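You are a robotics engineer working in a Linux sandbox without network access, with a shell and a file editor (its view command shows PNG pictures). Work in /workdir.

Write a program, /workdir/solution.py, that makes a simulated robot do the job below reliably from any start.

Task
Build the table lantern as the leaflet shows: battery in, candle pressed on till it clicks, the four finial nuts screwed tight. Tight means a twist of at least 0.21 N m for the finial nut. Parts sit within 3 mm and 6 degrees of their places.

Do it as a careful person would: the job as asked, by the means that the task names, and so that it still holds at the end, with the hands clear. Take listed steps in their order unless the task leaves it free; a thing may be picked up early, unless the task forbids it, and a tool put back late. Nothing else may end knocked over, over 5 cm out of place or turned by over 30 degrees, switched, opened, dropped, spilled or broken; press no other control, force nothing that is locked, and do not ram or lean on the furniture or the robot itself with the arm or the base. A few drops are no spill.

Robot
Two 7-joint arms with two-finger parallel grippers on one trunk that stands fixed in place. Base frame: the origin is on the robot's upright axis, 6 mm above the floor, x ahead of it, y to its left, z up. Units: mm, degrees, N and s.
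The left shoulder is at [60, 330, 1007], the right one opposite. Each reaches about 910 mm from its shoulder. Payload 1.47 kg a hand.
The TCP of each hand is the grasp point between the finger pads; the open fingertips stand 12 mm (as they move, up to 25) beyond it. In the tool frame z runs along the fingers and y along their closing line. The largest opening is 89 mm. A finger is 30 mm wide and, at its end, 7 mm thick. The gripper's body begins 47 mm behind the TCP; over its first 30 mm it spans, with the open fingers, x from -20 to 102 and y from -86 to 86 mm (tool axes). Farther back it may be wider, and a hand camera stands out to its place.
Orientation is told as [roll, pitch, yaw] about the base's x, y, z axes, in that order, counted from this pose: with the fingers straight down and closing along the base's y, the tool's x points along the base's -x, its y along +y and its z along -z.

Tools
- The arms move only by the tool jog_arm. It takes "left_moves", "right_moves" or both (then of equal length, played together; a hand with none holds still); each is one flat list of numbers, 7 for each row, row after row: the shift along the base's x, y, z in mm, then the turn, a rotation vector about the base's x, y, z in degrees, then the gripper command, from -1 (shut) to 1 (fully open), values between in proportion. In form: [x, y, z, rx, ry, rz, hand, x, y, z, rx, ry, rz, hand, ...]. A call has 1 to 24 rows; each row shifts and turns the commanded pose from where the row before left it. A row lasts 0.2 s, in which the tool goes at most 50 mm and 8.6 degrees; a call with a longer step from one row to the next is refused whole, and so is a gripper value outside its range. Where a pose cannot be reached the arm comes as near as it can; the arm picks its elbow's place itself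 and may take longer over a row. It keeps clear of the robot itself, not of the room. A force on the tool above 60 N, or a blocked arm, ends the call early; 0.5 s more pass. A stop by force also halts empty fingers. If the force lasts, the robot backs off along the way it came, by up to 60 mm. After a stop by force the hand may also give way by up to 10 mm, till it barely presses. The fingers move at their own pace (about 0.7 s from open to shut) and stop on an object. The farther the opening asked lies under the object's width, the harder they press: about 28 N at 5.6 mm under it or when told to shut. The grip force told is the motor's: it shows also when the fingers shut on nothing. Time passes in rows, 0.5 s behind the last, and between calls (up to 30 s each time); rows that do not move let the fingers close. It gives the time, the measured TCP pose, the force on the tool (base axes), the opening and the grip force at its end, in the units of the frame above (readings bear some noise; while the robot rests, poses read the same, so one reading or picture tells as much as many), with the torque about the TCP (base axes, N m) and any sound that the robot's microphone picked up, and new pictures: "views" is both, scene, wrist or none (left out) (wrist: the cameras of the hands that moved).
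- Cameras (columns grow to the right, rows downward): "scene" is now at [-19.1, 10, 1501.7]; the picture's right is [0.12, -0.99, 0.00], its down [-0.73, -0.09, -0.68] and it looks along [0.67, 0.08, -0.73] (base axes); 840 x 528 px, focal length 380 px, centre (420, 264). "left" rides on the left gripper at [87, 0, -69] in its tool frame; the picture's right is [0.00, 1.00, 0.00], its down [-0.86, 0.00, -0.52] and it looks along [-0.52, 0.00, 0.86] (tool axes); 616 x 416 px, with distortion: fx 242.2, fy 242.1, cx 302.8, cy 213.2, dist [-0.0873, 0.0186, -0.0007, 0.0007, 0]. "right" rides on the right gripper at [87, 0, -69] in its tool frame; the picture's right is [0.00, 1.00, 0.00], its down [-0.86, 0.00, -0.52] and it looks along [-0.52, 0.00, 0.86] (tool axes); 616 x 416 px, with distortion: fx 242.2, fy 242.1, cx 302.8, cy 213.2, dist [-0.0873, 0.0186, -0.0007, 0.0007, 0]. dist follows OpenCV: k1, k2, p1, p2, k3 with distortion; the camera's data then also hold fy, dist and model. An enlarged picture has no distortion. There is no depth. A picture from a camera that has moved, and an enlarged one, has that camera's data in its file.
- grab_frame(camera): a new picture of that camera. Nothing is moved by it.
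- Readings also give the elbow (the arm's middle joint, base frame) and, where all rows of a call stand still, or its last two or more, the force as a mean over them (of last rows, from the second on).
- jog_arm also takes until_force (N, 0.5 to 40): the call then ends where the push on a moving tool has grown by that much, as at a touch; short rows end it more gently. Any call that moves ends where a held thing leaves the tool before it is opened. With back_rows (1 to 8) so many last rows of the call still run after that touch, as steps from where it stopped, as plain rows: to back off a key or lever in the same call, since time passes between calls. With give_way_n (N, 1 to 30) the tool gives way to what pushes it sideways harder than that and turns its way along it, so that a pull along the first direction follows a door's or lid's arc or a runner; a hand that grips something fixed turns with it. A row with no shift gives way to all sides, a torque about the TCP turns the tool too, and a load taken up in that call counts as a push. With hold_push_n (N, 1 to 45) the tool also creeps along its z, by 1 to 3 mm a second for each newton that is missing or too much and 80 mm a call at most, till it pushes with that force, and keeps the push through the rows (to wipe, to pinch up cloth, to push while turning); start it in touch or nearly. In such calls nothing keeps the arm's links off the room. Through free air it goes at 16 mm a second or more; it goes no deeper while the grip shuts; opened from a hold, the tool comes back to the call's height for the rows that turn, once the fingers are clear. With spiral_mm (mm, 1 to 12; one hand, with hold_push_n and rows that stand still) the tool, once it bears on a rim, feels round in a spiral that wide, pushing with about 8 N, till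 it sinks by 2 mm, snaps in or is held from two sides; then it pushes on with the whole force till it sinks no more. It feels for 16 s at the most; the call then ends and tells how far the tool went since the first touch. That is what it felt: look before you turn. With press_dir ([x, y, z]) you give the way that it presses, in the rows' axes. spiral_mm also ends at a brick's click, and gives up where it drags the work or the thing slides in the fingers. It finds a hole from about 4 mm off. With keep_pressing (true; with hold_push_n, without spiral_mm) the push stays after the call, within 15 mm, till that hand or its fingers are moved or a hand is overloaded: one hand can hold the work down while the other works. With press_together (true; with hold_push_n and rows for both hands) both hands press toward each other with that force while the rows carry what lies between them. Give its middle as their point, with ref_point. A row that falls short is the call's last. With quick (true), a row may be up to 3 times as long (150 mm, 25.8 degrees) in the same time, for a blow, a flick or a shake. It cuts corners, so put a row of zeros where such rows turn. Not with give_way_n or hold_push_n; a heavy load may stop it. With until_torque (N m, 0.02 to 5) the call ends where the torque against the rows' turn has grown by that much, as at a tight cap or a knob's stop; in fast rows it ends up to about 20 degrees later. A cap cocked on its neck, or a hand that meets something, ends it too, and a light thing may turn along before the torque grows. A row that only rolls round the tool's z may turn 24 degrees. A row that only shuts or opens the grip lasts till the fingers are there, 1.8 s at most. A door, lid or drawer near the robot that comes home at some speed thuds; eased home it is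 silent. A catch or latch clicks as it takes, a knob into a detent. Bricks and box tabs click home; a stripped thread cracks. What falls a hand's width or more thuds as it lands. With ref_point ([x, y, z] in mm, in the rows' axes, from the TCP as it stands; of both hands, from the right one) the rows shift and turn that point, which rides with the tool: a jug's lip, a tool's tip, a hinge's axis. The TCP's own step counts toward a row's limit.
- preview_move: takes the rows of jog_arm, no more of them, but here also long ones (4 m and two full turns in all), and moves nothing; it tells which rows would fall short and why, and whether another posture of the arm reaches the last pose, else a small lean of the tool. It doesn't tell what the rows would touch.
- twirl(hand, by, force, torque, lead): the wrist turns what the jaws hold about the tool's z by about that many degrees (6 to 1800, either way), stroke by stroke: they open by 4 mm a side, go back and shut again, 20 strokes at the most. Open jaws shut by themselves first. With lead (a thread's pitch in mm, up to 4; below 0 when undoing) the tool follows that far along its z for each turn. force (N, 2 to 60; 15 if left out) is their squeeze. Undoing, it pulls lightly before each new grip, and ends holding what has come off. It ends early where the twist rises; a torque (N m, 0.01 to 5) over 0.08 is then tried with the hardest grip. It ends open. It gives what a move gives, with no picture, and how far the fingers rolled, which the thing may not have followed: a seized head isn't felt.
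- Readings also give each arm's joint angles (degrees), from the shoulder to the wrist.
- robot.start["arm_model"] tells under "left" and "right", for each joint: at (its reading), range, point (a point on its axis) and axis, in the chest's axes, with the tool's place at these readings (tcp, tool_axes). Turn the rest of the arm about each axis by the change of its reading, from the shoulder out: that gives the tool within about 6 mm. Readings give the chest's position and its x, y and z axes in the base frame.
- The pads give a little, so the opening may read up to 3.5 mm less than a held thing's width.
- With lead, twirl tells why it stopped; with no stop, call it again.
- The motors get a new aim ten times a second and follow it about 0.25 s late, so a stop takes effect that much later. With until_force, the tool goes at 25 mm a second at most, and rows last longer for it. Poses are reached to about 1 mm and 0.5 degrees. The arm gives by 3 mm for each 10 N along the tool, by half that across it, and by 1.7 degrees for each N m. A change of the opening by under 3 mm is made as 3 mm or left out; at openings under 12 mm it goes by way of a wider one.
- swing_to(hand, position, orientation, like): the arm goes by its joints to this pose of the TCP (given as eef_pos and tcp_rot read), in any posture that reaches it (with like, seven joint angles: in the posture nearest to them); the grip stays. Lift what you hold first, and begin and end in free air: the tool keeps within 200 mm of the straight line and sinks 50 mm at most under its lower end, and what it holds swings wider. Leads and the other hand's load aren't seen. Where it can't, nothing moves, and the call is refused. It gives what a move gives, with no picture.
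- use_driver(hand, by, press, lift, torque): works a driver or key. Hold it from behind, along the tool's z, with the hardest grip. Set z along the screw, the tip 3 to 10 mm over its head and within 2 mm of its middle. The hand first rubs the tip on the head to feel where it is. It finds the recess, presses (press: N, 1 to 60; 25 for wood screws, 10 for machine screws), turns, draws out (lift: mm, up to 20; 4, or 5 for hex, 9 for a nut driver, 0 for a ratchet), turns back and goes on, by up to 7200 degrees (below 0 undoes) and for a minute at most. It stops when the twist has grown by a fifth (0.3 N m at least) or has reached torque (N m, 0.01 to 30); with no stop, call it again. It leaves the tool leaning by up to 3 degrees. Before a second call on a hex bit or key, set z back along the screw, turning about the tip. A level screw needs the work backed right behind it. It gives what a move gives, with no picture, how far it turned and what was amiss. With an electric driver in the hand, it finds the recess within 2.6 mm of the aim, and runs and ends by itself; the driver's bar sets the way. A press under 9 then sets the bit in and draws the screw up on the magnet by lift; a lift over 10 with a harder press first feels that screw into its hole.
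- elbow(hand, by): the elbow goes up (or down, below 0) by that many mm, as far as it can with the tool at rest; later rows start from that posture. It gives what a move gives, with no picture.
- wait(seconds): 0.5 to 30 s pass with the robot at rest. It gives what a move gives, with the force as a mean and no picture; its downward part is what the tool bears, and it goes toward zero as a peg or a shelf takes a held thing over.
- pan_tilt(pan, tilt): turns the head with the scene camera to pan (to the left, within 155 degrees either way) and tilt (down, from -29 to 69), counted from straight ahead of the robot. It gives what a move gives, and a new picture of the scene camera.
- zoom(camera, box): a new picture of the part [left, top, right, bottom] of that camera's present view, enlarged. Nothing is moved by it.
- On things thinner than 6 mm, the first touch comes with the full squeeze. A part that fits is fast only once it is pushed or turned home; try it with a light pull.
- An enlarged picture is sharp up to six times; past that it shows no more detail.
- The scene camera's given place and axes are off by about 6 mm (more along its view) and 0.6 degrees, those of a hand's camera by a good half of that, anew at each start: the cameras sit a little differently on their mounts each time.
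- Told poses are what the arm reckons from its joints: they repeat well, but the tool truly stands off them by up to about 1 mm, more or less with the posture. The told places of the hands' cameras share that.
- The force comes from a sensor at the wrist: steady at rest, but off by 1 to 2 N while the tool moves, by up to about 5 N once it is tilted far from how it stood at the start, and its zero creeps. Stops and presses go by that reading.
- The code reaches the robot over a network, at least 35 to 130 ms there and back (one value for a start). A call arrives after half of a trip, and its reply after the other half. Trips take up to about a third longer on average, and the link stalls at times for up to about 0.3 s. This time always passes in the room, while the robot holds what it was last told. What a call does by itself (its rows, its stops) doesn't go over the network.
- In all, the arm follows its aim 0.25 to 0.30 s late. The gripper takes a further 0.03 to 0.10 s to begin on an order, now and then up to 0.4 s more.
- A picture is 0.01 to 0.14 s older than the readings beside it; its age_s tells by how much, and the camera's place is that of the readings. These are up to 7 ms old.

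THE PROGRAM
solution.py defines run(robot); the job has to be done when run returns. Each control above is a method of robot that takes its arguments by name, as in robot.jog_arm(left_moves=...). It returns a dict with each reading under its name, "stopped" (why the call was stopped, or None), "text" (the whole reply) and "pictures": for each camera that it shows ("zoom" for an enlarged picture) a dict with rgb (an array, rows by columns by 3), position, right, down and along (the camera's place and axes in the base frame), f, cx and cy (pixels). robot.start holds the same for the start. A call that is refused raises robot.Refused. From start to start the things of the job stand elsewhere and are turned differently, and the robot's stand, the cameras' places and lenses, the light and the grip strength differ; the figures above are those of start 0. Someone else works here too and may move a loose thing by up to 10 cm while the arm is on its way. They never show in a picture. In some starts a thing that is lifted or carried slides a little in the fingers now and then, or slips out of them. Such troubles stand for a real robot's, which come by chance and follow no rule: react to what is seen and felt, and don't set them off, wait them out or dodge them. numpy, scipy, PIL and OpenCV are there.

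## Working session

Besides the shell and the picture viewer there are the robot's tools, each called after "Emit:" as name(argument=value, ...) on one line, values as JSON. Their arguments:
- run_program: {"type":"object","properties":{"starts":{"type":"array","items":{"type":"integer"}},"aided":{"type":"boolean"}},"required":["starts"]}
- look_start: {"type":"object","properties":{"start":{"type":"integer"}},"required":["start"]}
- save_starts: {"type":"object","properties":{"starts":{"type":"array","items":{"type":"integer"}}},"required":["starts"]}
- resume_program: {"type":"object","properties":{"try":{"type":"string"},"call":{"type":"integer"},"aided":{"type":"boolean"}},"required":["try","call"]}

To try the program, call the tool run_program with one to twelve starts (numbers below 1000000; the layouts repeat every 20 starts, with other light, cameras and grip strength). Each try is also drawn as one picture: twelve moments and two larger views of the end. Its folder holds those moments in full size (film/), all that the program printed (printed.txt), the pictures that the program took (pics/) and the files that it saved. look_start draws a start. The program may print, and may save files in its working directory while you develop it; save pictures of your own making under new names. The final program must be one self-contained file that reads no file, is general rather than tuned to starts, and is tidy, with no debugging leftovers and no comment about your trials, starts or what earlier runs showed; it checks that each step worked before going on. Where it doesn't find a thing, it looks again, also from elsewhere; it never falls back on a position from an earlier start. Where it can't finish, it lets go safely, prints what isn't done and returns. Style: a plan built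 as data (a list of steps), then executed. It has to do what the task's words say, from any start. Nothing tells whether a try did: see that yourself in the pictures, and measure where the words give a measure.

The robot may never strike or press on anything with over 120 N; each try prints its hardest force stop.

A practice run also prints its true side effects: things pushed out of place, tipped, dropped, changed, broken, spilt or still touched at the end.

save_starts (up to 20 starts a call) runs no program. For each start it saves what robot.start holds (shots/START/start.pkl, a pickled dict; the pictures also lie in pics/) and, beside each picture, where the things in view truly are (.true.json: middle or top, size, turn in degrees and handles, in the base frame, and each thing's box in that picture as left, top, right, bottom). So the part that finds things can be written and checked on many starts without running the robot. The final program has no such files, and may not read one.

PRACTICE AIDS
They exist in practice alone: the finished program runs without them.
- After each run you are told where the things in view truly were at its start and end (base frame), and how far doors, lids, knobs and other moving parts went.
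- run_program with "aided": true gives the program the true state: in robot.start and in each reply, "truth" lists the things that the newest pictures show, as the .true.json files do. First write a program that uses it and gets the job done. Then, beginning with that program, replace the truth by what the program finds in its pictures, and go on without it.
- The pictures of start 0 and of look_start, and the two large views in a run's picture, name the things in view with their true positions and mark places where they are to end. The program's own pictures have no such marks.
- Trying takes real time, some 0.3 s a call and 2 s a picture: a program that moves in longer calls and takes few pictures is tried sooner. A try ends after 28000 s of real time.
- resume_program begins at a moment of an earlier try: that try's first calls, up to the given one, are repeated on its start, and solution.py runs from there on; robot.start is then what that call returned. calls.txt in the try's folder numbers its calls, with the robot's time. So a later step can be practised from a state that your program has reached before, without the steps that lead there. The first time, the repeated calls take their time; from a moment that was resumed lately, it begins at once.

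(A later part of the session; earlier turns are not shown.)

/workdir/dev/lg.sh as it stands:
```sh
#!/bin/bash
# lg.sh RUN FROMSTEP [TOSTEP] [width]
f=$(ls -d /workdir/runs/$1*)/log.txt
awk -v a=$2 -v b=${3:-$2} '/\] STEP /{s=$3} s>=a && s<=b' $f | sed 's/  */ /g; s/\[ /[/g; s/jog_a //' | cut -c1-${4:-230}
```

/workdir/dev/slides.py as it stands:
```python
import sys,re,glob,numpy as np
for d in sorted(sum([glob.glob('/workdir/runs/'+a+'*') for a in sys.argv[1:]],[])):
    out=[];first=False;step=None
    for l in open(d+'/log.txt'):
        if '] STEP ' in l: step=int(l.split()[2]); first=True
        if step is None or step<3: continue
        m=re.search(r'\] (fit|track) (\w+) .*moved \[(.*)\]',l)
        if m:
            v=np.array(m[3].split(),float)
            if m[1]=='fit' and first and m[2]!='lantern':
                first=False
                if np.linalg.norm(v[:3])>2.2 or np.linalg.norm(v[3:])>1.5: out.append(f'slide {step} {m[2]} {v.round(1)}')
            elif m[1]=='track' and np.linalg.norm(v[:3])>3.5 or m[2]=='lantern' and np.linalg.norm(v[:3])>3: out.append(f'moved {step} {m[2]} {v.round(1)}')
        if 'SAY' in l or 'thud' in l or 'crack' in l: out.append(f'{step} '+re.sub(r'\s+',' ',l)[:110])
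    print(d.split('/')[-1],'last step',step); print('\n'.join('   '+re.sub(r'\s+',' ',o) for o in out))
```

Emit:
run_program(starts=[7,8,10,11,12,13,14,15,16,17,18,19])

```text
start 7: the program ran to its end; ended at 1245 s after 824 calls; force stops 0; side effects: none; picture: runs/030_start7/film.png
truly, at the start (base frame, mm): lantern base middle [766.0, 23.0, 844.0], turned -89.0 degrees; lantern battery middle [783.0, 373.0, 770.0], turned -82.0 degrees; grooved post middle [635.0, 308.0, 830.0], turned -82.0 degrees; skirt board middle [603.0, -153.0, 778.0], turned -101.0 degrees; lattice panel middle [579.0, -274.0, 809.0], turned -101.0 degrees; grooved post middle [644.0, 243.0, 830.0], turned -82.0 degrees; skirt board middle [652.0, -162.0, 778.0], turned -101.0 degrees; lattice panel middle [628.0, -284.0, 809.0], turned -101.0 degrees; grooved post middle [571.0, 299.0, 830.0], turned -82.0 degrees; skirt board middle [701.0, -172.0, 778.0], turned -101.0 degrees; lattice panel middle [678.0, -293.0, 809.0], turned -101.0 degrees; grooved post middle [579.0, 235.0, 830.0], turned -82.0 degrees; skirt board middle [750.0, -181.0, 778.0], turned -101.0 degrees; lattice panel middle [727.0, -303.0, 809.0], turned -101.0 degrees; top frame middle [601.0, 412.0, 773.0], turned -82.0 degrees; lantern roof middle [746.0, 456.0, 782.0], turned -82.0 degrees
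truly, at the end (base frame, mm): lantern base middle [574.0, 33.0, 844.0], turned -91.0 degrees; grooved post middle [523.0, 86.0, 846.0], turned -92.0 degrees; grooved post middle [521.0, -17.0, 846.0], turned -91.0 degrees; grooved post middle [627.0, 84.0, 846.0], turned -91.0 degrees; skirt board middle [573.0, -19.0, 798.0], turned 179.0 degrees; lattice panel middle [573.0, -18.0, 865.0], turned 179.0 degrees; grooved post middle [625.0, -19.0, 846.0], turned -91.0 degrees; skirt board middle [522.0, 34.0, 798.0], turned 89.0 degrees; lattice panel middle [522.0, 34.0, 865.0], turned -91.0 degrees; top frame middle [574.0, 33.0, 921.0], turned -92.0 degrees; lantern roof middle [575.0, 33.0, 940.0], turned -122.0 degrees; finial nut middle [627.0, 84.0, 946.0], turned -122.0 degrees; finial nut middle [625.0, -20.0, 940.0], turned -103.0 degrees; finial nut middle [523.0, 86.0, 946.0], turned -122.0 degrees; finial nut middle [521.0, -17.0, 946.0], turned -92.0 degrees
The lantern is built.

start 8: the program ran to its end; ended at 1241 s after 826 calls; force stops 0; side effects: none; picture: runs/030_start8/film.png
truly, at the start (base frame, mm): lantern base middle [744.0, 46.0, 830.0], turned -79.0 degrees; lantern battery middle [746.0, 350.0, 756.0], turned -83.0 degrees; grooved post middle [598.0, 286.0, 815.0], turned -83.0 degrees; skirt board middle [604.0, -227.0, 763.0], turned -93.0 degrees; lattice panel middle [597.0, -351.0, 795.0], turned -93.0 degrees; grooved post middle [606.0, 221.0, 815.0], turned -83.0 degrees; skirt board middle [654.0, -229.0, 763.0], turned -93.0 degrees; lattice panel middle [647.0, -353.0, 795.0], turned -93.0 degrees; grooved post middle [533.0, 278.0, 815.0], turned -83.0 degrees; skirt board middle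 [704.0, -232.0, 763.0], turned -93.0 degrees; lattice panel middle [697.0, -356.0, 795.0], turned -93.0 degrees; grooved post middle [541.0, 213.0, 815.0], turned -83.0 degrees; skirt board middle [754.0, -235.0, 763.0], turned -93.0 degrees; lattice panel middle [747.0, -358.0, 795.0], turned -93.0 degrees; top frame middle [564.0, 390.0, 758.0], turned -83.0 degrees; lantern roof middle [710.0, 433.0, 767.0], turned -83.0 degrees
truly, at the end (base frame, mm): lantern base middle [569.0, 18.0, 830.0], turned -91.0 degrees; grooved post middle [518.0, 71.0, 832.0], turned -91.0 degrees; skirt board middle [621.0, 17.0, 783.0], turned -91.0 degrees; lattice panel middle [621.0, 18.0, 851.0], turned -91.0 degrees; grooved post middle [517.0, -33.0, 831.0], turned -91.0 degrees; skirt board middle [570.0, 70.0, 783.0], turned 179.0 degrees; lattice panel middle [571.0, 71.0, 851.0], turned 179.0 degrees; grooved post middle [622.0, 69.0, 831.0], turned -91.0 degrees; skirt board middle [569.0, -33.0, 783.0], turned 179.0 degrees; lattice panel middle [569.0, -33.0, 851.0], turned 179.0 degrees; grooved post middle [620.0, -35.0, 831.0], turned -91.0 degrees; skirt board middle [517.0, 19.0, 783.0], turned 90.0 degrees; lattice panel middle [517.0, 19.0, 851.0], turned -90.0 degrees; top frame middle [570.0, 19.0, 906.0], turned -91.0 degrees; lantern roof middle [570.0, 19.0, 925.0], turned -122.0 degrees; finial nut middle [622.0, 69.0, 932.0], turned -121.0 degrees
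candle pressed on: the candle does not click
finial nut 3 tight: the finial nut is not where it was
finial nut 4 tight: the finial nut is not where it was
The lantern is built.

start 10: the program ran to its end; ended at 1127 s after 807 calls; force stops 0; side effects: none; picture: runs/030_start10/film.png
truly, at the start (base frame, mm): lantern base middle [759.0, 40.0, 830.0], turned -74.0 degrees; lantern battery middle [791.0, 360.0, 757.0], turned -91.0 degrees; grooved post middle [636.0, 316.0, 816.0], turned -91.0 degrees; skirt board middle [618.0, -159.0, 764.0], turned -106.0 degrees; lattice panel middle [585.0, -278.0, 796.0], turned -106.0 degrees; grooved post middle [635.0, 251.0, 816.0], turned -91.0 degrees; skirt board middle [666.0, -172.0, 764.0], turned -106.0 degrees; lattice panel middle [633.0, -292.0, 796.0], turned -106.0 degrees; grooved post middle [571.0, 317.0, 816.0], turned -91.0 degrees; skirt board middle [715.0, -186.0, 764.0], turned -106.0 degrees; lattice panel middle [681.0, -305.0, 796.0], turned -106.0 degrees; grooved post middle [570.0, 252.0, 816.0], turned -91.0 degrees; skirt board middle [763.0, -199.0, 764.0], turned -106.0 degrees; lattice panel middle [730.0, -318.0, 796.0], turned -106.0 degrees; top frame middle [617.0, 425.0, 759.0], turned -91.0 degrees; lantern roof middle [767.0, 447.0, 768.0], turned -91.0 degrees
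truly, at the end (base frame, mm): lantern base middle [578.0, 17.0, 830.0], turned -93.0 degrees; grooved post middle [529.0, 71.0, 832.0], turned -94.0 degrees; skirt board middle [630.0, 14.0, 784.0], turned 87.0 degrees; lattice panel middle [630.0, 15.0, 852.0], turned -93.0 degrees; grooved post middle [523.0, -33.0, 832.0], turned -92.0 degrees; skirt board middle [581.0, 69.0, 784.0], turned 177.0 degrees; lattice panel middle [581.0, 69.0, 852.0], turned 177.0 degrees; grooved post middle [633.0, 66.0, 832.0], turned -94.0 degrees; skirt board middle [575.0, -35.0, 784.0], turned 178.0 degrees; lattice panel middle [576.0, -34.0, 852.0], turned 177.0 degrees; grooved post middle [627.0, -37.0, 832.0], turned -94.0 degrees; skirt board middle [526.0, 19.0, 784.0], turned 87.0 degrees; lattice panel middle [526.0, 19.0, 852.0], turned -93.0 degrees; top frame middle [579.0, 17.0, 907.0], turned -93.0 degrees; lantern roof middle [579.0, 16.0, 926.0], turned -123.0 degrees; finial nut middle [719.0, 309.0, 761.0], turned -104.0 degrees
finial nut 1 tight: the finial nut has slipped out of the fingers
finial nut 2 tight: the finial nut has slipped out of the fingers
The lantern is built.

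start 11: the program ran to its end; ended at 1330 s after 898 calls; force stops 0; side effects: none; picture: runs/030_start11/film.png
truly, at the start (base frame, mm): lantern base middle [762.0, 49.0, 827.0], turned -87.0 degrees; lantern battery middle [767.0, 320.0, 753.0], turned -90.0 degrees; grooved post middle [612.0, 275.0, 813.0], turned -90.0 degrees; skirt board middle [592.0, -226.0, 761.0], turned -94.0 degrees; lattice panel middle [584.0, -350.0, 792.0], turned -94.0 degrees; grooved post middle [612.0, 210.0, 813.0], turned -90.0 degrees; skirt board middle [642.0, -229.0, 761.0], turned -94.0 degrees; lattice panel middle [634.0, -353.0, 792.0], turned -94.0 degrees; grooved post middle [547.0, 275.0, 813.0], turned -90.0 degrees; skirt board middle [692.0, -233.0, 761.0], turned -94.0 degrees; lattice panel middle [684.0, -356.0, 792.0], turned -94.0 degrees; grooved post middle [547.0, 210.0, 813.0], turned -90.0 degrees; skirt board middle [742.0, -236.0, 761.0], turned -94.0 degrees; lattice panel middle [734.0, -360.0, 792.0], turned -94.0 degrees; top frame middle [592.0, 383.0, 756.0], turned -90.0 degrees; lantern roof middle [742.0, 407.0, 765.0], turned -90.0 degrees
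truly, at the end (base frame, mm): lantern base middle [568.0, 26.0, 827.0], turned -89.0 degrees; grooved post middle [515.0, 77.0, 829.0], turned -88.0 degrees; grooved post middle [517.0, -27.0, 829.0], turned -89.0 degrees; grooved post middle [619.0, 80.0, 829.0], turned -88.0 degrees; skirt board middle [570.0, -25.0, 781.0], turned -179.0 degrees; lattice panel middle [570.0, -26.0, 848.0], turned -179.0 degrees; grooved post middle [622.0, -24.0, 829.0], turned -89.0 degrees; skirt board middle [516.0, 25.0, 781.0], turned -89.0 degrees; lattice panel middle [517.0, 25.0, 848.0], turned -88.0 degrees; top frame middle [568.0, 26.0, 904.0], turned -89.0 degrees; lantern roof middle [568.0, 27.0, 923.0], turned -119.0 degrees; finial nut middle [619.0, 80.0, 929.0], turned -119.0 degrees; finial nut middle [621.0, -24.0, 923.0], turned -131.0 degrees; finial nut middle [515.0, 77.0, 929.0], turned -119.0 degrees; finial nut middle [517.0, -27.0, 929.0], turned -120.0 degrees
The lantern is built.

start 12: the program ran to its end; ended at 1293 s after 841 calls; force stops 0; side effects: none; picture: runs/030_start12/film.png
truly, at the start (base frame, mm): lantern base middle [781.0, 27.0, 836.0], turned -91.0 degrees; lantern battery middle [790.0, 331.0, 763.0], turned -92.0 degrees; grooved post middle [634.0, 293.0, 822.0], turned -92.0 degrees; skirt board middle [571.0, -280.0, 770.0], turned -81.0 degrees; lattice panel middle [589.0, -402.0, 802.0], turned -81.0 degrees; grooved post middle [631.0, 228.0, 822.0], turned -92.0 degrees; skirt board middle [620.0, -272.0, 770.0], turned -81.0 degrees; lattice panel middle [639.0, -395.0, 802.0], turned -81.0 degrees; grooved post middle [569.0, 295.0, 822.0], turned -92.0 degrees; skirt board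 middle [670.0, -265.0, 770.0], turned -81.0 degrees; lattice panel middle [688.0, -387.0, 802.0], turned -81.0 degrees; grooved post middle [566.0, 230.0, 822.0], turned -92.0 degrees; skirt board middle [719.0, -257.0, 770.0], turned -81.0 degrees; lattice panel middle [738.0, -380.0, 802.0], turned -81.0 degrees; top frame middle [618.0, 401.0, 765.0], turned -92.0 degrees; lantern roof middle [769.0, 419.0, 774.0], turned -92.0 degrees
truly, at the end (base frame, mm): lantern base middle [580.0, 23.0, 836.0], turned -89.0 degrees; grooved post middle [527.0, 74.0, 838.0], turned -90.0 degrees; grooved post middle [529.0, -30.0, 838.0], turned -89.0 degrees; grooved post middle [630.0, 76.0, 838.0], turned -89.0 degrees; skirt board middle [581.0, -28.0, 790.0], turned 1.0 degrees; lattice panel middle [581.0, -28.0, 858.0], turned 1.0 degrees; grooved post middle [632.0, -28.0, 838.0], turned -89.0 degrees; skirt board middle [527.0, 22.0, 790.0], turned 91.0 degrees; lattice panel middle [528.0, 22.0, 858.0], turned 91.0 degrees; top frame middle [580.0, 22.0, 913.0], turned -89.0 degrees; lantern roof middle [580.0, 23.0, 932.0], turned -120.0 degrees; finial nut middle [630.0, 76.0, 939.0], turned -119.0 degrees; finial nut middle [633.0, -28.0, 933.0], turned -127.0 degrees; finial nut middle [526.0, 74.0, 939.0], turned -120.0 degrees; finial nut middle [529.0, -30.0, 939.0], turned -120.0 degrees
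The lantern is built.

start 13: the program ran to its end; ended at 1291 s after 858 calls; force stops 0; side effects: none; picture: runs/030_start13/film.png
truly, at the start (base frame, mm): lantern base middle [750.0, 76.0, 842.0], turned -82.0 degrees; lantern battery middle [771.0, 353.0, 769.0], turned -82.0 degrees; grooved post middle [624.0, 286.0, 828.0], turned -82.0 degrees; skirt board middle [603.0, -174.0, 776.0], turned -96.0 degrees; lattice panel middle [590.0, -297.0, 808.0], turned -96.0 degrees; grooved post middle [633.0, 222.0, 828.0], turned -82.0 degrees; skirt board middle [652.0, -179.0, 776.0], turned -96.0 degrees; lattice panel middle [640.0, -303.0, 808.0], turned -96.0 degrees; grooved post middle [559.0, 277.0, 828.0], turned -82.0 degrees; skirt board middle [702.0, -184.0, 776.0], turned -96.0 degrees; lattice panel middle [689.0, -308.0, 808.0], turned -96.0 degrees; grooved post middle [569.0, 213.0, 828.0], turned -82.0 degrees; skirt board middle [752.0, -190.0, 776.0], turned -96.0 degrees; lattice panel middle [739.0, -313.0, 808.0], turned -96.0 degrees; top frame middle [588.0, 390.0, 771.0], turned -82.0 degrees; lantern roof middle [733.0, 436.0, 780.0], turned -82.0 degrees
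truly, at the end (base frame, mm): lantern base middle [566.0, 22.0, 842.0], turned -89.0 degrees; grooved post middle [513.0, 73.0, 844.0], turned -89.0 degrees; grooved post middle [515.0, -31.0, 844.0], turned -89.0 degrees; grooved post middle [617.0, 74.0, 844.0], turned -88.0 degrees; skirt board middle [567.0, -30.0, 796.0], turned -179.0 degrees; lattice panel middle [567.0, -30.0, 864.0], turned -179.0 degrees; grooved post middle [619.0, -29.0, 844.0], turned -89.0 degrees; skirt board middle [514.0, 21.0, 796.0], turned 91.0 degrees; lattice panel middle [515.0, 21.0, 864.0], turned -89.0 degrees; top frame middle [566.0, 22.0, 919.0], turned -89.0 degrees; lantern roof middle [566.0, 22.0, 938.0], turned -119.0 degrees; finial nut middle [617.0, 74.0, 945.0], turned -119.0 degrees; finial nut middle [619.0, -29.0, 939.0], turned -100.0 degrees; finial nut middle [515.0, -31.0, 945.0], turned -120.0 degrees; finial nut middle [513.0, 73.0, 945.0], turned -90.0 degrees
The lantern is built.

start 14: the program ran to its end; ended at 1440 s after 927 calls; force stops 0; side effects: none; picture: runs/030_start14/film.png
truly, at the start (base frame, mm): lantern base middle [781.0, 46.0, 839.0], turned -85.0 degrees; lantern battery middle [771.0, 344.0, 765.0], turned -90.0 degrees; grooved post middle [615.0, 300.0, 825.0], turned -90.0 degrees; skirt board middle [572.0, -169.0, 773.0], turned -84.0 degrees; lattice panel middle [585.0, -292.0, 804.0], turned -84.0 degrees; grooved post middle [615.0, 235.0, 825.0], turned -90.0 degrees; skirt board middle [622.0, -164.0, 773.0], turned -84.0 degrees; lattice panel middle [635.0, -287.0, 804.0], turned -84.0 degrees; grooved post middle [550.0, 300.0, 825.0], turned -90.0 degrees; skirt board middle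 [672.0, -158.0, 773.0], turned -84.0 degrees; lattice panel middle [685.0, -282.0, 804.0], turned -84.0 degrees; grooved post middle [550.0, 235.0, 825.0], turned -90.0 degrees; skirt board middle [721.0, -153.0, 773.0], turned -84.0 degrees; lattice panel middle [734.0, -277.0, 804.0], turned -84.0 degrees; top frame middle [596.0, 408.0, 768.0], turned -90.0 degrees; lantern roof middle [746.0, 431.0, 777.0], turned -90.0 degrees
truly, at the end (base frame, mm): lantern base middle [585.0, 27.0, 839.0], turned -87.0 degrees; grooved post middle [530.0, 76.0, 841.0], turned -89.0 degrees; lattice panel middle [637.0, 30.0, 860.0], turned 93.0 degrees; grooved post middle [535.0, -27.0, 841.0], turned -87.0 degrees; skirt board middle [582.0, 79.0, 793.0], turned 3.0 degrees; lattice panel middle [583.0, 79.0, 860.0], turned 3.0 degrees; grooved post middle [635.0, 81.0, 841.0], turned -87.0 degrees; skirt board middle [587.0, -25.0, 793.0], turned 3.0 degrees; lattice panel middle [588.0, -25.0, 860.0], turned 3.0 degrees; grooved post middle [639.0, -22.0, 841.0], turned -88.0 degrees; skirt board middle [532.0, 25.0, 793.0], turned -87.0 degrees; lattice panel middle [532.0, 24.0, 860.0], turned 93.0 degrees; top frame middle [585.0, 27.0, 916.0], turned -87.0 degrees; lantern roof middle [586.0, 28.0, 935.0], turned -118.0 degrees; finial nut middle [634.0, 82.0, 941.0], turned -118.0 degrees; finial nut middle [639.0, -22.0, 935.0], turned -127.0 degrees
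finial nut 1 tight: the nut does not get tight
The lantern is built.

start 15: the program ran to its end; ended at 494 s after 351 calls; force stops 0; side effects: lantern post3 is still touched; picture: runs/030_start15/film.png
truly, at the start (base frame, mm): lantern base middle [828.0, -1.0, 831.0], turned -91.0 degrees; lantern battery middle [786.0, 262.0, 757.0], turned -101.0 degrees; grooved post middle [625.0, 248.0, 816.0], turned -101.0 degrees; skirt board middle [582.0, -222.0, 764.0], turned -87.0 degrees; lattice panel middle [588.0, -345.0, 796.0], turned -87.0 degrees; grooved post middle [613.0, 184.0, 816.0], turned -101.0 degrees; skirt board middle [632.0, -219.0, 764.0], turned -87.0 degrees; lattice panel middle [638.0, -343.0, 796.0], turned -87.0 degrees; grooved post middle [561.0, 260.0, 816.0], turned -101.0 degrees; skirt board middle [682.0, -217.0, 764.0], turned -87.0 degrees; lattice panel middle [688.0, -341.0, 796.0], turned -87.0 degrees; grooved post middle [549.0, 197.0, 816.0], turned -101.0 degrees; skirt board middle [732.0, -215.0, 764.0], turned -87.0 degrees; lattice panel middle [738.0, -338.0, 796.0], turned -87.0 degrees; top frame middle [626.0, 358.0, 759.0], turned -101.0 degrees; lantern roof middle [778.0, 352.0, 768.0], turned -101.0 degrees
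truly, at the end (base frame, mm): lantern base middle [575.0, 1.0, 831.0], turned -91.0 degrees; grooved post middle [625.0, 248.0, 816.0], turned -101.0 degrees; skirt board middle [582.0, -222.0, 764.0], turned -87.0 degrees; lattice panel middle [588.0, -345.0, 796.0], turned -87.0 degrees; grooved post middle [613.0, 184.0, 816.0], turned -101.0 degrees; skirt board middle [632.0, -219.0, 764.0], turned -87.0 degrees; lattice panel middle [638.0, -343.0, 796.0], turned -87.0 degrees; grooved post middle [561.0, 260.0, 816.0], turned -101.0 degrees; skirt board middle [682.0, -217.0, 764.0], turned -87.0 degrees; lattice panel middle [688.0, -341.0, 796.0], turned -87.0 degrees; grooved post middle [626.0, -52.0, 833.0], turned -91.0 degrees; skirt board middle [732.0, -215.0, 764.0], turned -87.0 degrees; lattice panel middle [738.0, -338.0, 796.0], turned -87.0 degrees; top frame middle [626.0, 358.0, 759.0], turned -101.0 degrees; lantern roof middle [778.0, 352.0, 768.0], turned -101.0 degrees; electric candle middle [575.0, 1.0, 806.0], turned -90.0 degrees
post 1: the post does not go in
Not done: post 1; post 2; post 3; post 4; skirt board 1; skirt board 2; skirt board 3; skirt board 4; lattice panel 1; lattice panel 2; lattice panel

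start 16: the program ran to its end; ended at 754 s after 544 calls; force stops 0; side effects: lantern panel1 is still touched; picture: runs/030_start16/film.png
truly, at the start (base frame, mm): lantern base middle [818.0, 124.0, 835.0], turned -70.0 degrees; lantern battery middle [748.0, 396.0, 761.0], turned -82.0 degrees; grooved post middle [601.0, 330.0, 821.0], turned -82.0 degrees; skirt board middle [614.0, -118.0, 769.0], turned -88.0 degrees; lattice panel middle [618.0, -242.0, 800.0], turned -88.0 degrees; grooved post middle [610.0, 265.0, 821.0], turned -82.0 degrees; skirt board middle [664.0, -116.0, 769.0], turned -88.0 degrees; lattice panel middle [668.0, -240.0, 800.0], turned -88.0 degrees; grooved post middle [536.0, 320.0, 821.0], turned -82.0 degrees; skirt board middle [714.0, -115.0, 769.0], turned -88.0 degrees; lattice panel middle [718.0, -239.0, 800.0], turned -88.0 degrees; grooved post middle [546.0, 256.0, 821.0], turned -82.0 degrees; skirt board middle [764.0, -113.0, 769.0], turned -88.0 degrees; lattice panel middle [768.0, -237.0, 800.0], turned -88.0 degrees; top frame middle [566.0, 434.0, 764.0], turned -82.0 degrees; lantern roof middle [711.0, 479.0, 773.0], turned -82.0 degrees
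truly, at the end (base frame, mm): lantern base middle [605.0, 60.0, 835.0], turned -92.0 degrees; grooved post middle [555.0, 114.0, 837.0], turned -95.0 degrees; skirt board middle [608.0, 111.0, 789.0], turned 177.0 degrees; lattice panel middle [657.0, 57.0, 820.0], turned -92.0 degrees; grooved post middle [550.0, 9.0, 837.0], turned -92.0 degrees; skirt board middle [603.0, 8.0, 789.0], turned -3.0 degrees; lattice panel middle [604.0, 109.0, 955.0], turned 175.0 degrees; grooved post middle [659.0, 109.0, 837.0], turned -90.0 degrees; skirt board middle [552.0, 62.0, 789.0], turned -93.0 degrees; lattice panel middle [718.0, -239.0, 800.0], turned -88.0 degrees; grooved post middle [655.0, 5.0, 837.0], turned -94.0 degrees; skirt board middle [764.0, -113.0, 769.0], turned -88.0 degrees; lattice panel middle [768.0, -237.0, 800.0], turned -88.0 degrees; top frame middle [566.0, 434.0, 764.0], turned -82.0 degrees; lantern roof middle [711.0, 479.0, 773.0], turned -82.0 degrees; electric candle middle [605.0, 60.0, 810.0], turned -101.0 degrees
skirt board 1: no grip was found for the skirt board
lattice panel 2: the lattice panel does not go in
Not done: lattice panel 2; lattice panel 3; lattice panel 4; top frame; finial nut 1 tight; finial nut 2 tight; finial nut 3 tight; finial nut 4 tight

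start 17: the program ran to its end; ended at 833 s after 569 calls; force stops 0; side effects: lantern panel1 is still touched; picture: runs/030_start17/film.png
truly, at the start (base frame, mm): lantern base middle [826.0, -8.0, 829.0], turned -84.0 degrees; lantern battery middle [770.0, 271.0, 756.0], turned -89.0 degrees; grooved post middle [615.0, 223.0, 815.0], turned -89.0 degrees; skirt board middle [575.0, -228.0, 763.0], turned -87.0 degrees; lattice panel middle [582.0, -351.0, 795.0], turned -87.0 degrees; grooved post middle [617.0, 158.0, 815.0], turned -89.0 degrees; skirt board middle [625.0, -225.0, 763.0], turned -87.0 degrees; lattice panel middle [632.0, -348.0, 795.0], turned -87.0 degrees; grooved post middle [550.0, 222.0, 815.0], turned -89.0 degrees; skirt board middle [675.0, -221.0, 763.0], turned -87.0 degrees; lattice panel middle [682.0, -345.0, 795.0], turned -87.0 degrees; grooved post middle [552.0, 157.0, 815.0], turned -89.0 degrees; skirt board middle [725.0, -218.0, 763.0], turned -87.0 degrees; lattice panel middle [732.0, -342.0, 795.0], turned -87.0 degrees; top frame middle [593.0, 331.0, 758.0], turned -89.0 degrees; lantern roof middle [743.0, 358.0, 767.0], turned -89.0 degrees
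truly, at the end (base frame, mm): lantern base middle [579.0, -5.0, 829.0], turned -88.0 degrees; grooved post middle [525.0, 45.0, 831.0], turned -88.0 degrees; skirt board middle [631.0, -4.0, 783.0], turned -88.0 degrees; lattice panel middle [632.0, -4.0, 851.0], turned 92.0 degrees; grooved post middle [528.0, -59.0, 831.0], turned -87.0 degrees; skirt board middle [576.0, 46.0, 783.0], turned -178.0 degrees; lattice panel middle [568.0, 47.0, 971.0], turned 1.0 degrees; grooved post middle [630.0, 48.0, 831.0], turned -88.0 degrees; skirt board middle [580.0, -57.0, 783.0], turned -178.0 degrees; lattice panel middle [682.0, -345.0, 795.0], turned -86.0 degrees; grooved post middle [633.0, -56.0, 831.0], turned -89.0 degrees; skirt board middle [526.0, -7.0, 783.0], turned -88.0 degrees; lattice panel middle [732.0, -342.0, 795.0], turned -87.0 degrees; top frame middle [593.0, 331.0, 758.0], turned -89.0 degrees; lantern roof middle [743.0, 358.0, 767.0], turned -89.0 degrees; electric candle middle [579.0, -5.0, 804.0], turned -89.0 degrees
lattice panel 2: the lattice panel met something on its way down
Not done: lattice panel 2; lattice panel 3; lattice panel 4; top frame; finial nut 1 tight; finial nut 2 tight; finial nut 3 tight; finial nut 4 tight

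start 18: the program ran to its end; ended at 1206 s after 809 calls; force stops 0; side effects: none; picture: runs/030_start18/film.png
truly, at the start (base frame, mm): lantern base middle [758.0, 74.0, 839.0], turned -80.0 degrees; lantern battery middle [762.0, 416.0, 765.0], turned -90.0 degrees; grooved post middle [607.0, 373.0, 825.0], turned -90.0 degrees; skirt board middle [597.0, -177.0, 773.0], turned -78.0 degrees; lattice panel middle [622.0, -299.0, 804.0], turned -78.0 degrees; grooved post middle [606.0, 308.0, 825.0], turned -90.0 degrees; skirt board middle [646.0, -167.0, 773.0], turned -78.0 degrees; lattice panel middle [671.0, -288.0, 804.0], turned -78.0 degrees; grooved post middle [542.0, 373.0, 825.0], turned -90.0 degrees; skirt board middle [695.0, -157.0, 773.0], turned -78.0 degrees; lattice panel middle [720.0, -278.0, 804.0], turned -78.0 degrees; grooved post middle [541.0, 308.0, 825.0], turned -90.0 degrees; skirt board middle [743.0, -146.0, 773.0], turned -78.0 degrees; lattice panel middle [769.0, -268.0, 804.0], turned -78.0 degrees; top frame middle [587.0, 481.0, 768.0], turned -90.0 degrees; lantern roof middle [738.0, 504.0, 777.0], turned -90.0 degrees
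truly, at the end (base frame, mm): lantern base middle [589.0, 25.0, 839.0], turned -87.0 degrees; grooved post middle [534.0, 74.0, 841.0], turned -87.0 degrees; skirt board middle [641.0, 28.0, 793.0], turned 94.0 degrees; grooved post middle [540.0, -30.0, 841.0], turned -86.0 degrees; grooved post middle [638.0, 81.0, 841.0], turned -87.0 degrees; skirt board middle [591.0, -26.0, 793.0], turned 3.0 degrees; lattice panel middle [592.0, -26.0, 860.0], turned 4.0 degrees; grooved post middle [644.0, -23.0, 841.0], turned -86.0 degrees; skirt board middle [537.0, 22.0, 793.0], turned 93.0 degrees; lattice panel middle [537.0, 22.0, 860.0], turned 93.0 degrees; top frame middle [590.0, 25.0, 916.0], turned -87.0 degrees; lantern roof middle [590.0, 24.0, 935.0], turned -117.0 degrees; electric candle middle [589.0, 25.0, 814.0], turned -87.0 degrees; finial nut middle [540.0, -30.0, 941.0], turned -118.0 degrees; finial nut middle [638.0, 80.0, 941.0], turned -117.0 degrees; finial nut middle [746.0, 347.0, 769.0], turned -90.0 degrees
finial nut 1 tight: no grip was found for the finial nut
The lantern is built.

start 19: the program ran to its end; ended at 1266 s after 835 calls; force stops 0; side effects: none; picture: runs/030_start19/film.png
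truly, at the start (base frame, mm): lantern base middle [745.0, 62.0, 825.0], turned -101.0 degrees; lantern battery middle [745.0, 362.0, 751.0], turned -92.0 degrees; grooved post middle [588.0, 323.0, 811.0], turned -92.0 degrees; skirt board middle [607.0, -171.0, 759.0], turned -98.0 degrees; lattice panel middle [590.0, -294.0, 790.0], turned -98.0 degrees; grooved post middle [585.0, 258.0, 811.0], turned -92.0 degrees; skirt board middle [656.0, -178.0, 759.0], turned -98.0 degrees; lattice panel middle [639.0, -300.0, 790.0], turned -98.0 degrees; grooved post middle [523.0, 326.0, 811.0], turned -92.0 degrees; skirt board middle [706.0, -184.0, 759.0], turned -98.0 degrees; lattice panel middle [689.0, -307.0, 790.0], turned -98.0 degrees; grooved post middle [520.0, 261.0, 811.0], turned -92.0 degrees; skirt board middle [755.0, -191.0, 759.0], turned -98.0 degrees; lattice panel middle [738.0, -314.0, 790.0], turned -98.0 degrees; top frame middle [572.0, 432.0, 754.0], turned -92.0 degrees; lantern roof middle [723.0, 450.0, 763.0], turned -92.0 degrees
truly, at the end (base frame, mm): lantern base middle [576.0, 26.0, 825.0], turned -88.0 degrees; grooved post middle [523.0, 76.0, 827.0], turned -87.0 degrees; skirt board middle [628.0, 27.0, 779.0], turned -88.0 degrees; lattice panel middle [628.0, 27.0, 846.0], turned -89.0 degrees; grooved post middle [526.0, -28.0, 827.0], turned -88.0 degrees; skirt board middle [575.0, 77.0, 779.0], turned -178.0 degrees; lattice panel middle [575.0, 77.0, 846.0], turned -179.0 degrees; grooved post middle [627.0, 79.0, 827.0], turned -88.0 degrees; skirt board middle [578.0, -26.0, 779.0], turned -179.0 degrees; lattice panel middle [578.0, -26.0, 846.0], turned -178.0 degrees; grooved post middle [630.0, -25.0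, 827.0], turned -89.0 degrees; skirt board middle [524.0, 24.0, 779.0], turned 92.0 degrees; lattice panel middle [524.0, 24.0, 846.0], turned -88.0 degrees; top frame middle [577.0, 25.0, 902.0], turned -88.0 degrees; lantern roof middle [578.0, 25.0, 921.0], turned -119.0 degrees; electric candle middle [708.0, 332.0, 780.0], turned -100.0 degrees
candle pressed on: the candle is not where it was
finial nut 4 tight: the left hand does not get to its place
The lantern is built.
```

```bash
cd /workdir; python3 dev/slides.py 030; grep -h twists runs/030*/log.txt | sed 's/  */ /g'
```

```text
030_start10 last step 23
   slide 17 frame [ 0.3 -2.2 0. -0.1 0. 0.1]
   18 [678] SAY finial nut 1 tight: the finial nut has slipped out of the fingers 
   19 [695] SAY finial nut 2 tight: the finial nut has slipped out of the fingers 
   23 [807] SAY The lantern is built. 
030_start11 last step 23
   23 [898] SAY The lantern is built. 
030_start12 last step 23
   23 [841] SAY The lantern is built. 
030_start13 last step 23
   slide 12 board [ 1. -0.7 -2.4 -0.8 -2.4 0.2]
   slide 14 panel [-0.1 0.1 -3.9 0.1 0.1 -0. ]
   slide 16 panel [-1.1 1.4 -0.3 1.5 0.2 -0.5]
   23 [858] SAY The lantern is built. 
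030_start14 last step 23
   18 [810] SAY finial nut 1 tight: the nut does not get tight 
   23 [927] SAY The lantern is built. 
030_start15 last step 5
   slide 5 post [ 0.1 -1.1 2.6 0. 0.6 0.7]
   5 [348] SAY post 1: the post does not go in 
   5 [351] SAY Not done: post 1; post 2; post 3; post 4; skirt board 1; skirt board 2; skirt board 3; skirt board 4
030_start16 last step 14
   9 [380] SAY skirt board 1: no grip was found for the skirt board 
   slide 14 panel [ 4.5 2.8 1.7 1. -2.1 2. ]
   14 [541] SAY lattice panel 2: the lattice panel does not go in 
   14 [544] SAY Not done: lattice panel 2; lattice panel 3; lattice panel 4; top frame; finial nut 1 tight; finial n
030_start17 last step 14
   moved 14 panel [-9.2 0.5 -0. 0. -0. -0. ]
   slide 14 panel [ 0.9 0.1 0.8 0.1 -1.6 -0.3]
   14 [566] SAY lattice panel 2: the lattice panel met something on its way down 
   14 [569] SAY Not done: lattice panel 2; lattice panel 3; lattice panel 4; top frame; finial nut 1 tight; finial n
030_start18 last step 23
   slide 9 board [-0.2 0.6 -0.1 1.7 -0.4 -0.3]
   18 [678] SAY finial nut 1 tight: no grip was found for the finial nut 
   23 [809] SAY The lantern is built. 
030_start19 last step 23
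   moved 4 candle [ 7.6 6.9 -0. 0. -0. -0. ]
   4 [216] SAY candle pressed on: the candle is not where it was 
   moved 14 panel [ 7.1 0.2 -0.1 0.4 0. -0. ]
   slide 14 panel [-8.4 0.2 0. 0.1 3. -0.2]
   21 [794] SAY finial nut 4 tight: the left hand does not get to its place 
   23 [835] SAY The lantern is built. 
030_start7 last step 23
   slide 17 frame [-0.5 -2.2 -0.2 -0.1 0.1 -0.2]
   23 [824] SAY The lantern is built. 
030_start8 last step 23
   4 [274] SAY candle pressed on: the candle does not click 
   moved 20 nut [-3.5 4.3 -0. 0. -0. 0. ]
   20 [776] SAY finial nut 3 tight: the finial nut is not where it was 
   moved 21 nut [-3.2 -2.9 -0. 0. -0. 0. ]
   21 [787] SAY finial nut 4 tight: the finial nut is not where it was 
   23 [826] SAY The lantern is built. 
[730] twists [0. 0.1 0.2 0.15 0.2 0.19 0.17 0.14 0.26 0.2 0.19 0.07 0.12 0.12 0.12 0.15 0.12]
[750] twists [0. 0.08 0.11 0.19 0.21 0.23 0.21 0.22 0.22 0.23 0.21 0.15 0.16 0.1 0.13 0.11 0.11]
[771] twists [ 0. 0.08 0.09 0.17 0.23 0.23 0.22 0.23 0.14 0.24 0.22 0.06 0.16 0.13 0.1 0.11 -0.01]
[703] twists [0. 0.19 0.2 0.22 0.39]
[732] twists [0. 0.17 0.23 0.16 0.16 0.22 0.19 0.22 0.22 0.26 0.26 0.2 0.34 0.36]
[687] twists [0. 0.13 0.13 0.16 0.13 0.18 0.15 0.2 0.15 0.14 0.06 0.06 0.07 0.06 0.04 0.07 0.07]
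[707] twists [0. 0.09 0.15 0.16 0.12 0.14 0.12 0.17 0.15 0.13 0.13 0.07 0.04 0.02 0.07 0.08 0.09]
[729] twists [0. 0.09 0.16 0.19 0.17 0.18 0.15 0.16 0.18 0.2 0.07 0.09 0.08 0.04 0.07 0.07 0.08]
[749] twists [0. 0.06 0.06 0.2 0.16 0.16 0.13 0.16 0.17 0.13 0.15 0.08 0.04 0.02 0.03 0.07 0.05]
[769] twists [0. 0.03 0.12 0.16 0.13 0.14 0.13 0.14 0.15 0.16 0.14 0.12 0.08 0.02 0.04 0.08 0.06]
[789] twists [0. 0.02 0.07 0.19 0.14 0.13 0.09 0.11 0.15 0.15 0.13 0.08 0.03 0.03 0.01 0.05 0.03]
[809] twists [ 0. -0.02 0.06 0.15 0.16 0.15 0.15 0.18 0.17 0.18 0.15 0.1 0.05 0.04 0.05 0.06 0.08]
[679] twists [0. 0.08 0.19 0.14 0.16 0.17 0.21 0.24 0.21 0.18 0.18 0.17 0.14 0.08 0.08 0.09 0.13]
[699] twists [0. 0.07 0.13 0.21 0.23 0.21 0.17 0.2 0.22 0.25 0.22 0.18 0.11 0.07 0.12 0.11 0.12]
[721] twists [0. 0.07 0.11 0.15 0.23 0.17 0.21 0.14 0.2 0.23 0.19 0.2 0.16 0.09 0.08 0.08 0.11]
[682] twists [0. 0.28 0.38]
[737] twists [0. 0.2 0.26 0.21 0.25 0.18 0.15 0.19 0.27 0.29 0.27 0.27 0.35]
```

```bash
cd /workdir; echo "== 8 candle"; dev/lg.sh 030_start8 3 4 170| grep -E 'STEP|pressed|pushed|touched|after|seated|lower|heard'; echo "== 8 nuts"; dev/lg.sh 030_start8 20 21 170| grep -v '\] \. '; echo "== 10"; dev/lg.sh 030_start10 18 19 230 | head -40; echo "== 15"; dev/lg.sh 030_start15 5 5 170| grep -v '\] \. '
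```

```text
== 8 candle
[130] STEP 3 battery in t 179.3 cpu 26 real 241
[160] pressed [-1.9 1.7 16.6] []
[164] pushed [0.29 -0.16 1.5 -0.56 -0.51 -0.04]
[171] touched 2.169485759158647
[190] pressed [-3.4 1.7 49.2] []
[194] after 1.669485759158647
[199] seated battery [-0.14 0.02 0.94 -0.37 -0.77 0.04] 0.8773824413658912
[199] STEP 4 candle pressed on t 262.6 cpu 27 real 342
[229] . l 10 [0. 0. -10.] {'until_force': 3.5} t 305.9 [568.0, 17.7, 813.9] [0.3, -0.2, 179.0] F [-0.5, 0.3, -1.6] w 44.9 heard: snap | STOP 10 (left hand): on the row's 
[229] lower 2 [-0.11 -0.24 0.4 -0.03 0.01 0.02] [-0.3 0.2 -1. ]
[238] pressed [-2.1 1.5 24.2] []
[249] touched 2.3662613813485223
[269] pressed [-2.7 3.1 50.9] []
[273] after 2.4662613813484313
[274] SAY candle pressed on: the candle does not click
== 8 nuts
[773] STEP 20 finial nut 3 tight t 1171.6 cpu 48 real 1735
[776] track nut (8, 0) sup 0.14 [744.04 221.81 744.61 0. -0. 7.67] moved [-3.46 4.32 -0. 0. -0. 0. ]
[776] SAY finial nut 3 tight: the finial nut is not where it was
[783] STEP 21 finial nut 4 tight t 1184.3 cpu 48 real 1747
[787] track nut (8, 0) sup 0.13 [745.23 214.7 744.6 0. 0. 7.67] moved [-3.23 -2.88 -0.01 0. -0. 0. ]
[787] SAY finial nut 4 tight: the finial nut is not where it was
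== 10
[666] STEP 18 finial nut 1 tight t 945.3 cpu 42 real 1238
[667] . l 1 [0. 0. 0.] t 946.8 [580.5, 67.9, 969.0] [-0.6, 0.0, 177.2] F [0.1, -0.3, 0.2] w 35.6 
[668] . l 11 [134.7 162.3 -150. ] t 949.6 [715.8, 229.8, 820.3] [0.0, 0.2, -179.8] F [0.3, -0.3, 0.6] w 35.6 
[669] . wait l 1 [0. 0. 0.] {'seconds': 0.5} t 950.8 [714.6, 229.8, 819.0] [0.0, 0.1, -179.8] F [0.1, -0.1, -0.1] w 35.6 
[670] track nut (8, 0) sup 0.83 [714.39 230.34 746.37 0. -0. -0.03] moved [-0.84 0.13 0.26 0. -0. 0. ]
[671] . l 10 [-0.2 0.5 -44.7] {'until_force': 5} t 953.6 [714.8, 230.9, 774.6] [0.0, 0.1, -179.8] F [0.1, 0.0, 0.2] w 35.6 
[672] . l 1 [0. 0. 0.] t 954.4 [714.7, 230.8, 774.6] [0.0, 0.1, -179.8] F [0.1, -0.1, 0.3] w 35.6 
[673] . l 2 [-0.2 -0.3 -0.2] t 955.5 [714.7, 230.8, 774.6] [0.0, 0.1, -179.8] F [0.1, -0.1, 0.2] w 35.6 
[674] . l 2 [-0.2 -0.3 -0.2] t 956.5 [714.9, 229.8, 773.8] [0.0, 0.1, -179.8] F [0.1, 0.0, 0.1] w 35.6 
[675] . l 2 [-0.3 0.3 0.3] t 957.5 [714.0, 230.6, 774.6] [0.0, 0.1, -179.8] F [0.0, -0.3, 0.3] w 35.6 
[676] . l 1 [0. 0. 0.] t 958.7 [714.0, 230.6, 774.5] [0.0, 0.1, 179.7] F [0.2, -0.1, 0.3] w 22.7 
[677] . l 3 [0. 0. 14.] t 960.0 [714.1, 230.8, 788.4] [0.0, 0.1, 179.7] F [0.1, -0.2, -0.3] w 22.7 
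[678] . l 15 [-87.1 -268.9 182.2] t 961.5 [714.1, 230.8, 943.3] [0.1, 0.0, 179.7] F [0.2, -0.2, -0.3] w 0.0 STOP 5 (left hand): the held thing left the tool; the commanded pose is now the measured one
[678] SAY finial nut 1 tight: the finial nut has slipped out of the fingers
[679] . wait l 1 [0. 0. 0.] {'seconds': 1.0} t 963.1 [714.4, 230.7, 943.4] [0.0, 0.1, 179.7] F [0.0, -0.3, 0.1] w 0.0 
[682] . l 1 [0. 0. 0.] t 964.6 [714.4, 230.7, 943.4] [0.0, 0.1, 179.7] F [0.1, -0.3, 0.0] w 30.0 
[683] . l 12 [-324.5 269.4 153.7] t 968.4 [391.7, 498.8, 1097.4] [0.0, -0.1, -153.1] F [0.0, -0.2, 0.2] w 30.0 
[684] . swing l 1 [0. 0. 0.] t 970.1 [389.6, 499.7, 1097.7] [0.0, 0.0, -153.0] F [0.3, -0.1, 0.1] w 30.0 
[685] STEP 19 finial nut 2 tight t 970.1 cpu 43 real 1262
[686] . l 1 [0. 0. 0.] t 971.4 [389.6, 500.7, 1097.7] [0.0, 0.0, -153.0] F [0.0, -0.1, 0.0] w 35.9 
[687] . l 12 [325.7 -210.5 -278.7] t 975.2 [715.3, 291.0, 820.0] [0.0, -0.1, -179.9] F [0.1, -0.3, 0.1] w 35.9 
[688] . wait l 1 [0. 0. 0.] {'seconds': 0.5} t 976.2 [715.2, 290.8, 819.8] [0.0, -0.1, -179.9] F [0.1, -0.3, 0.0] w 35.9 
[689] track nut (8, 0) sup 0.84 [715.02 290.26 746.34 -0. -0. -0.03] moved [-0.24 0.04 0.22 -0. -0. 0. ]
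[690] . l 10 [-0.2 -0.5 -45.5] {'until_force': 5} t 979.9 [715.0, 289.3, 773.4] [0.0, -0.2, -179.9] F [0.2, -0.3, 0.3] w 35.9 
[691] . l 1 [0. 0. 0.] t 980.7 [715.1, 289.4, 773.7] [0.0, -0.1, -179.9] F [0.3, -0.3, 0.2] w 35.9 
[692] . l 2 [-0. 0.5 0.3] t 981.7 [715.1, 290.3, 773.6] [0.0, -0.1, -179.9] F [0.2, -0.3, 0.1] w 35.9 
[693] . l 1 [0. 0. 0.] t 982.8 [715.2, 290.2, 773.7] [0.0, -0.1, 179.6] F [0.2, -0.5, 0.3] w 22.7 
[694] . l 3 [0. 0. 14.] t 984.0 [714.5, 289.8, 788.0] [0.0, -0.1, 179.6] F [0.1, -0.3, -0.4] w 22.7 
[695] . l 14 [-81.9 -224.3 181.8] t 985.7 [714.9, 290.2, 953.8] [0.0, 0.0, 179.6] F [0.1, -0.1, 0.1] w 0.0 STOP 5 (left hand): the held thing left the tool; the commanded pose is now the measured one
[695] SAY finial nut 2 tight: the finial nut has slipped out of the fingers
[696] . wait l 1 [0. 0. 0.] {'seconds': 1.0} t 987.3 [714.8, 290.2, 953.9] [0.0, -0.1, 179.6] F [0.2, -0.4, 0.0] w 0.0 
[699] . l 1 [0. 0. 0.] t 988.8 [714.8, 290.2, 953.9] [0.0, -0.1, 179.6] F [0.1, -0.4, 0.1] w 30.0 
[700] . l 11 [-324.9 209.9 143.2] t 991.6 [390.0, 500.0, 1096.8] [0.1, 0.1, -152.8] F [0.5, -0.2, -0.1] w 30.0 
[701] . swing l 1 [0. 0. 0.] t 992.5 [390.2, 500.3, 1097.0] [0.0, 0.1, -152.8] F [0.2, -0.4, 0.0] w 30.0 
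== 15
[303] STEP 5 post 1 t 415.8 cpu 30 real 512
[307] track post (8, 5) sup 0.79 [549.18 196.16 745.87 0. 0. -11.61] moved [-0.01 1.31 -0.15 0. 0. -0.78]
[319] fit post sup [0.59 0.6 ] [627.38 -54.4 944.43 -0.14 0.64 -0.42] moved [0.12 -1.14 2.55 0.05 0.64 0.74]
[319] fit lantern sup [0.81 0.82] [575.73 0.24 735.57 -0. 0. -1.27] moved [-0.03 0.16 -0.7 -0. 0. -0.04]
[323] fit post sup [0.64 0.61] [626.43 -53.07 937.56 -0.13 -0.06 -1.62] moved [0.19 -0.26 -0.11 0.02 -0.2 -0.2 ]
[323] fit lantern sup [0.81 0.86] [575.53 0.12 735.26 -0. 0. -1.22] moved [-0.2 -0.13 -0.32 -0. -0. 0.04]
[323] fit post sup [0.57 0.61] [626.44 -52.74 937.51 -0.02 0.22 -1.75] moved [0. 0.33 -0.05 0.1 0.28 -0.13]
[323] fit body sup [0.76 0.84] [576.9 0.38 734.6 -0. 0. -1.09] moved [1.35 0.29 -0.66 0. 0. 0.13]
[329] aimed [0.16 -0.35 164.02 -0.03 0.22 0.33]
[331] lower 0 [-0.24 -0.16 7.52 -0.03 0.22 0.33] [0.8 -0.4 0.7]
[334] lower 0 [0.63 -0.2 3.96 0.26 -0.19 0.22] [0.5 0. 0.8]
[336] lower 0 [0.38 -0.44 3.85 0.07 -0.08 0.26] [0.5 0.2 1.2]
[338] lower 0 [0.38 -0.66 3.85 0.07 -0.08 0.06] [0.2 0. 1.4]
[340] lower 0 [0.82 -0.23 3.86 0.07 -0.18 0.36] [0.3 -0.1 1.4]
[342] lower 0 [0.68 -0.44 3.84 0.16 -0.08 -0.01] [0.4 0. 1.5]
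[344] lower 0 [0.95 -0.57 3.87 0.06 -0.28 0.06] [0.1 -0.3 1.6]
[346] lower 0 [0.62 -0.35 3.86 0.16 -0.18 -0.01] [0.3 -0.2 1.4]
[348] lower 0 [0.93 -0.3 3.86 0.26 -0.19 0.12] [0.7 -0.8 1.4]
[348] SAY post 1: the post does not go in
[351] SAY Not done: post 1; post 2; post 3; post 4; skirt board 1; skirt board 2; skirt board 3; skirt board 4; lattice panel 1; lattice panel 2; lattice panel 3; lattice
[351] END t 494.1 cpu 31 real 629
```

```bash
cd /workdir; echo "== 19"; dev/lg.sh 030_start19 21 21 260 | head -24;  echo "== 16"; dev/lg.sh 030_start16 14 14 170| grep -v '\] \. ' | head -12
```

```text
== 19
[790] STEP 21 finial nut 4 tight t 1200.7 cpu 48 real 1942
[791] . l 16 [200.4 321.8 -166. ] t 1204.9 [728.5, 294.1, 820.3] [-0.3, 0.5, 178.5] F [0.7, 1.9, 8.3] w 36.8 stops so far: 1
[792] . l 14 [-338.4 205.8 276.7] t 1208.5 [388.5, 498.9, 1089.9] [0.4, -0.2, -153.3] F [1.3, 0.9, 0.0] w 36.1 stops so far: 1
[793] . swing l 1 [0. 0. 0.] t 1209.5 [390.2, 499.8, 1096.9] [-0.1, 0.0, -152.8] F [1.3, 0.9, -0.3] w 36.1 stops so far: 1
[794] . l 15 [336.7 -206.6 -283.3] t 1213.2 [729.2, 293.8, 820.6] [-0.2, 0.1, 178.1] F [0.7, 1.7, 8.6] w 36.8 stops so far: 1
[794] SAY finial nut 4 tight: the left hand does not get to its place
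[795] . wait l 1 [0. 0. 0.] {'seconds': 1.0} t 1214.7 [729.0, 293.0, 817.8] [-0.1, 0.1, 178.0] F [2.1, 0.9, 4.3] w 37.3 stops so far: 1
[798] . l 1 [0. 0. 0.] t 1215.9 [728.4, 292.4, 816.6] [-0.1, 0.3, 177.9] F [1.9, 0.6, 3.3] w 31.5 stops so far: 1
[799] . l 15 [-338.3 207.5 280.4] t 1219.7 [388.6, 501.4, 1094.9] [0.2, -0.4, -152.9] F [1.5, 0.8, 0.1] w 30.4 stops so far: 1
[800] . swing l 1 [0. 0. 0.] t 1220.5 [390.0, 499.6, 1097.2] [-0.2, -0.1, -152.9] F [1.1, 0.9, -0.5] w 30.4 stops so far: 1
== 16
[495] STEP 14 lattice panel 2 t 682.6 cpu 38 real 916
[498] track panel (8, 5) sup 0.83 [668.99 -240. 750.6 -0.23 -0.24 92.09] moved [-0.13 -0.68 -0.13 -0.3 -0. -0.01]
[509] fit panel sup [0.4 0.7] [614.21 113.38 947.93 0.9 -2.28 -1.08] moved [4.51 2.83 1.71 0.96 -2.06 2.03]
[509] fit lantern sup [0.64 0.63] [605.42 58.56 740.94 -0. 0. -3.27] moved [-0.17 -0.4 0.95 -0. -0. 0.02]
[513] fit panel sup [0.29 0.74] [609.54 110.74 920.64 0.06 -0.27 -2.95] moved [0.51 -0.54 -0.32 -0.33 -0.01 0.28]
[513] fit lantern sup [0.57 0.6 ] [605.78 58.36 740.63 -0. 0. -3.29] moved [0.37 -0.19 -0.31 0. -0. -0.02]
[513] fit panel sup [0.27 0.74] [609.12 110.31 920.66 -0.14 -0.04 -3.62] moved [-0.4 -0.45 0.02 -0.2 0.23 -0.67]
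[513] fit body sup [0.61 0.71] [605.66 58.66 740.47 -0. 0. -3.34] moved [-0.14 0.3 -0.16 0. 0. -0.05]
[519] aimed [0.2 0.27 102.48 -0.23 -0.04 -0.31]
[520] lower 0 [0.25 0.68 100.12 -0.05 -0.35 -0.26] [-0.4 0.2 0.6]
[522] lower 0 [0.12 0.66 99.9 0.15 -0.15 -0.32] [-1.6 -0.1 1.4]
[525] lower 0 [-0.17 0.45 99.9 0.15 -0.15 -0.22] [-0.4 0.2 0.9]
```

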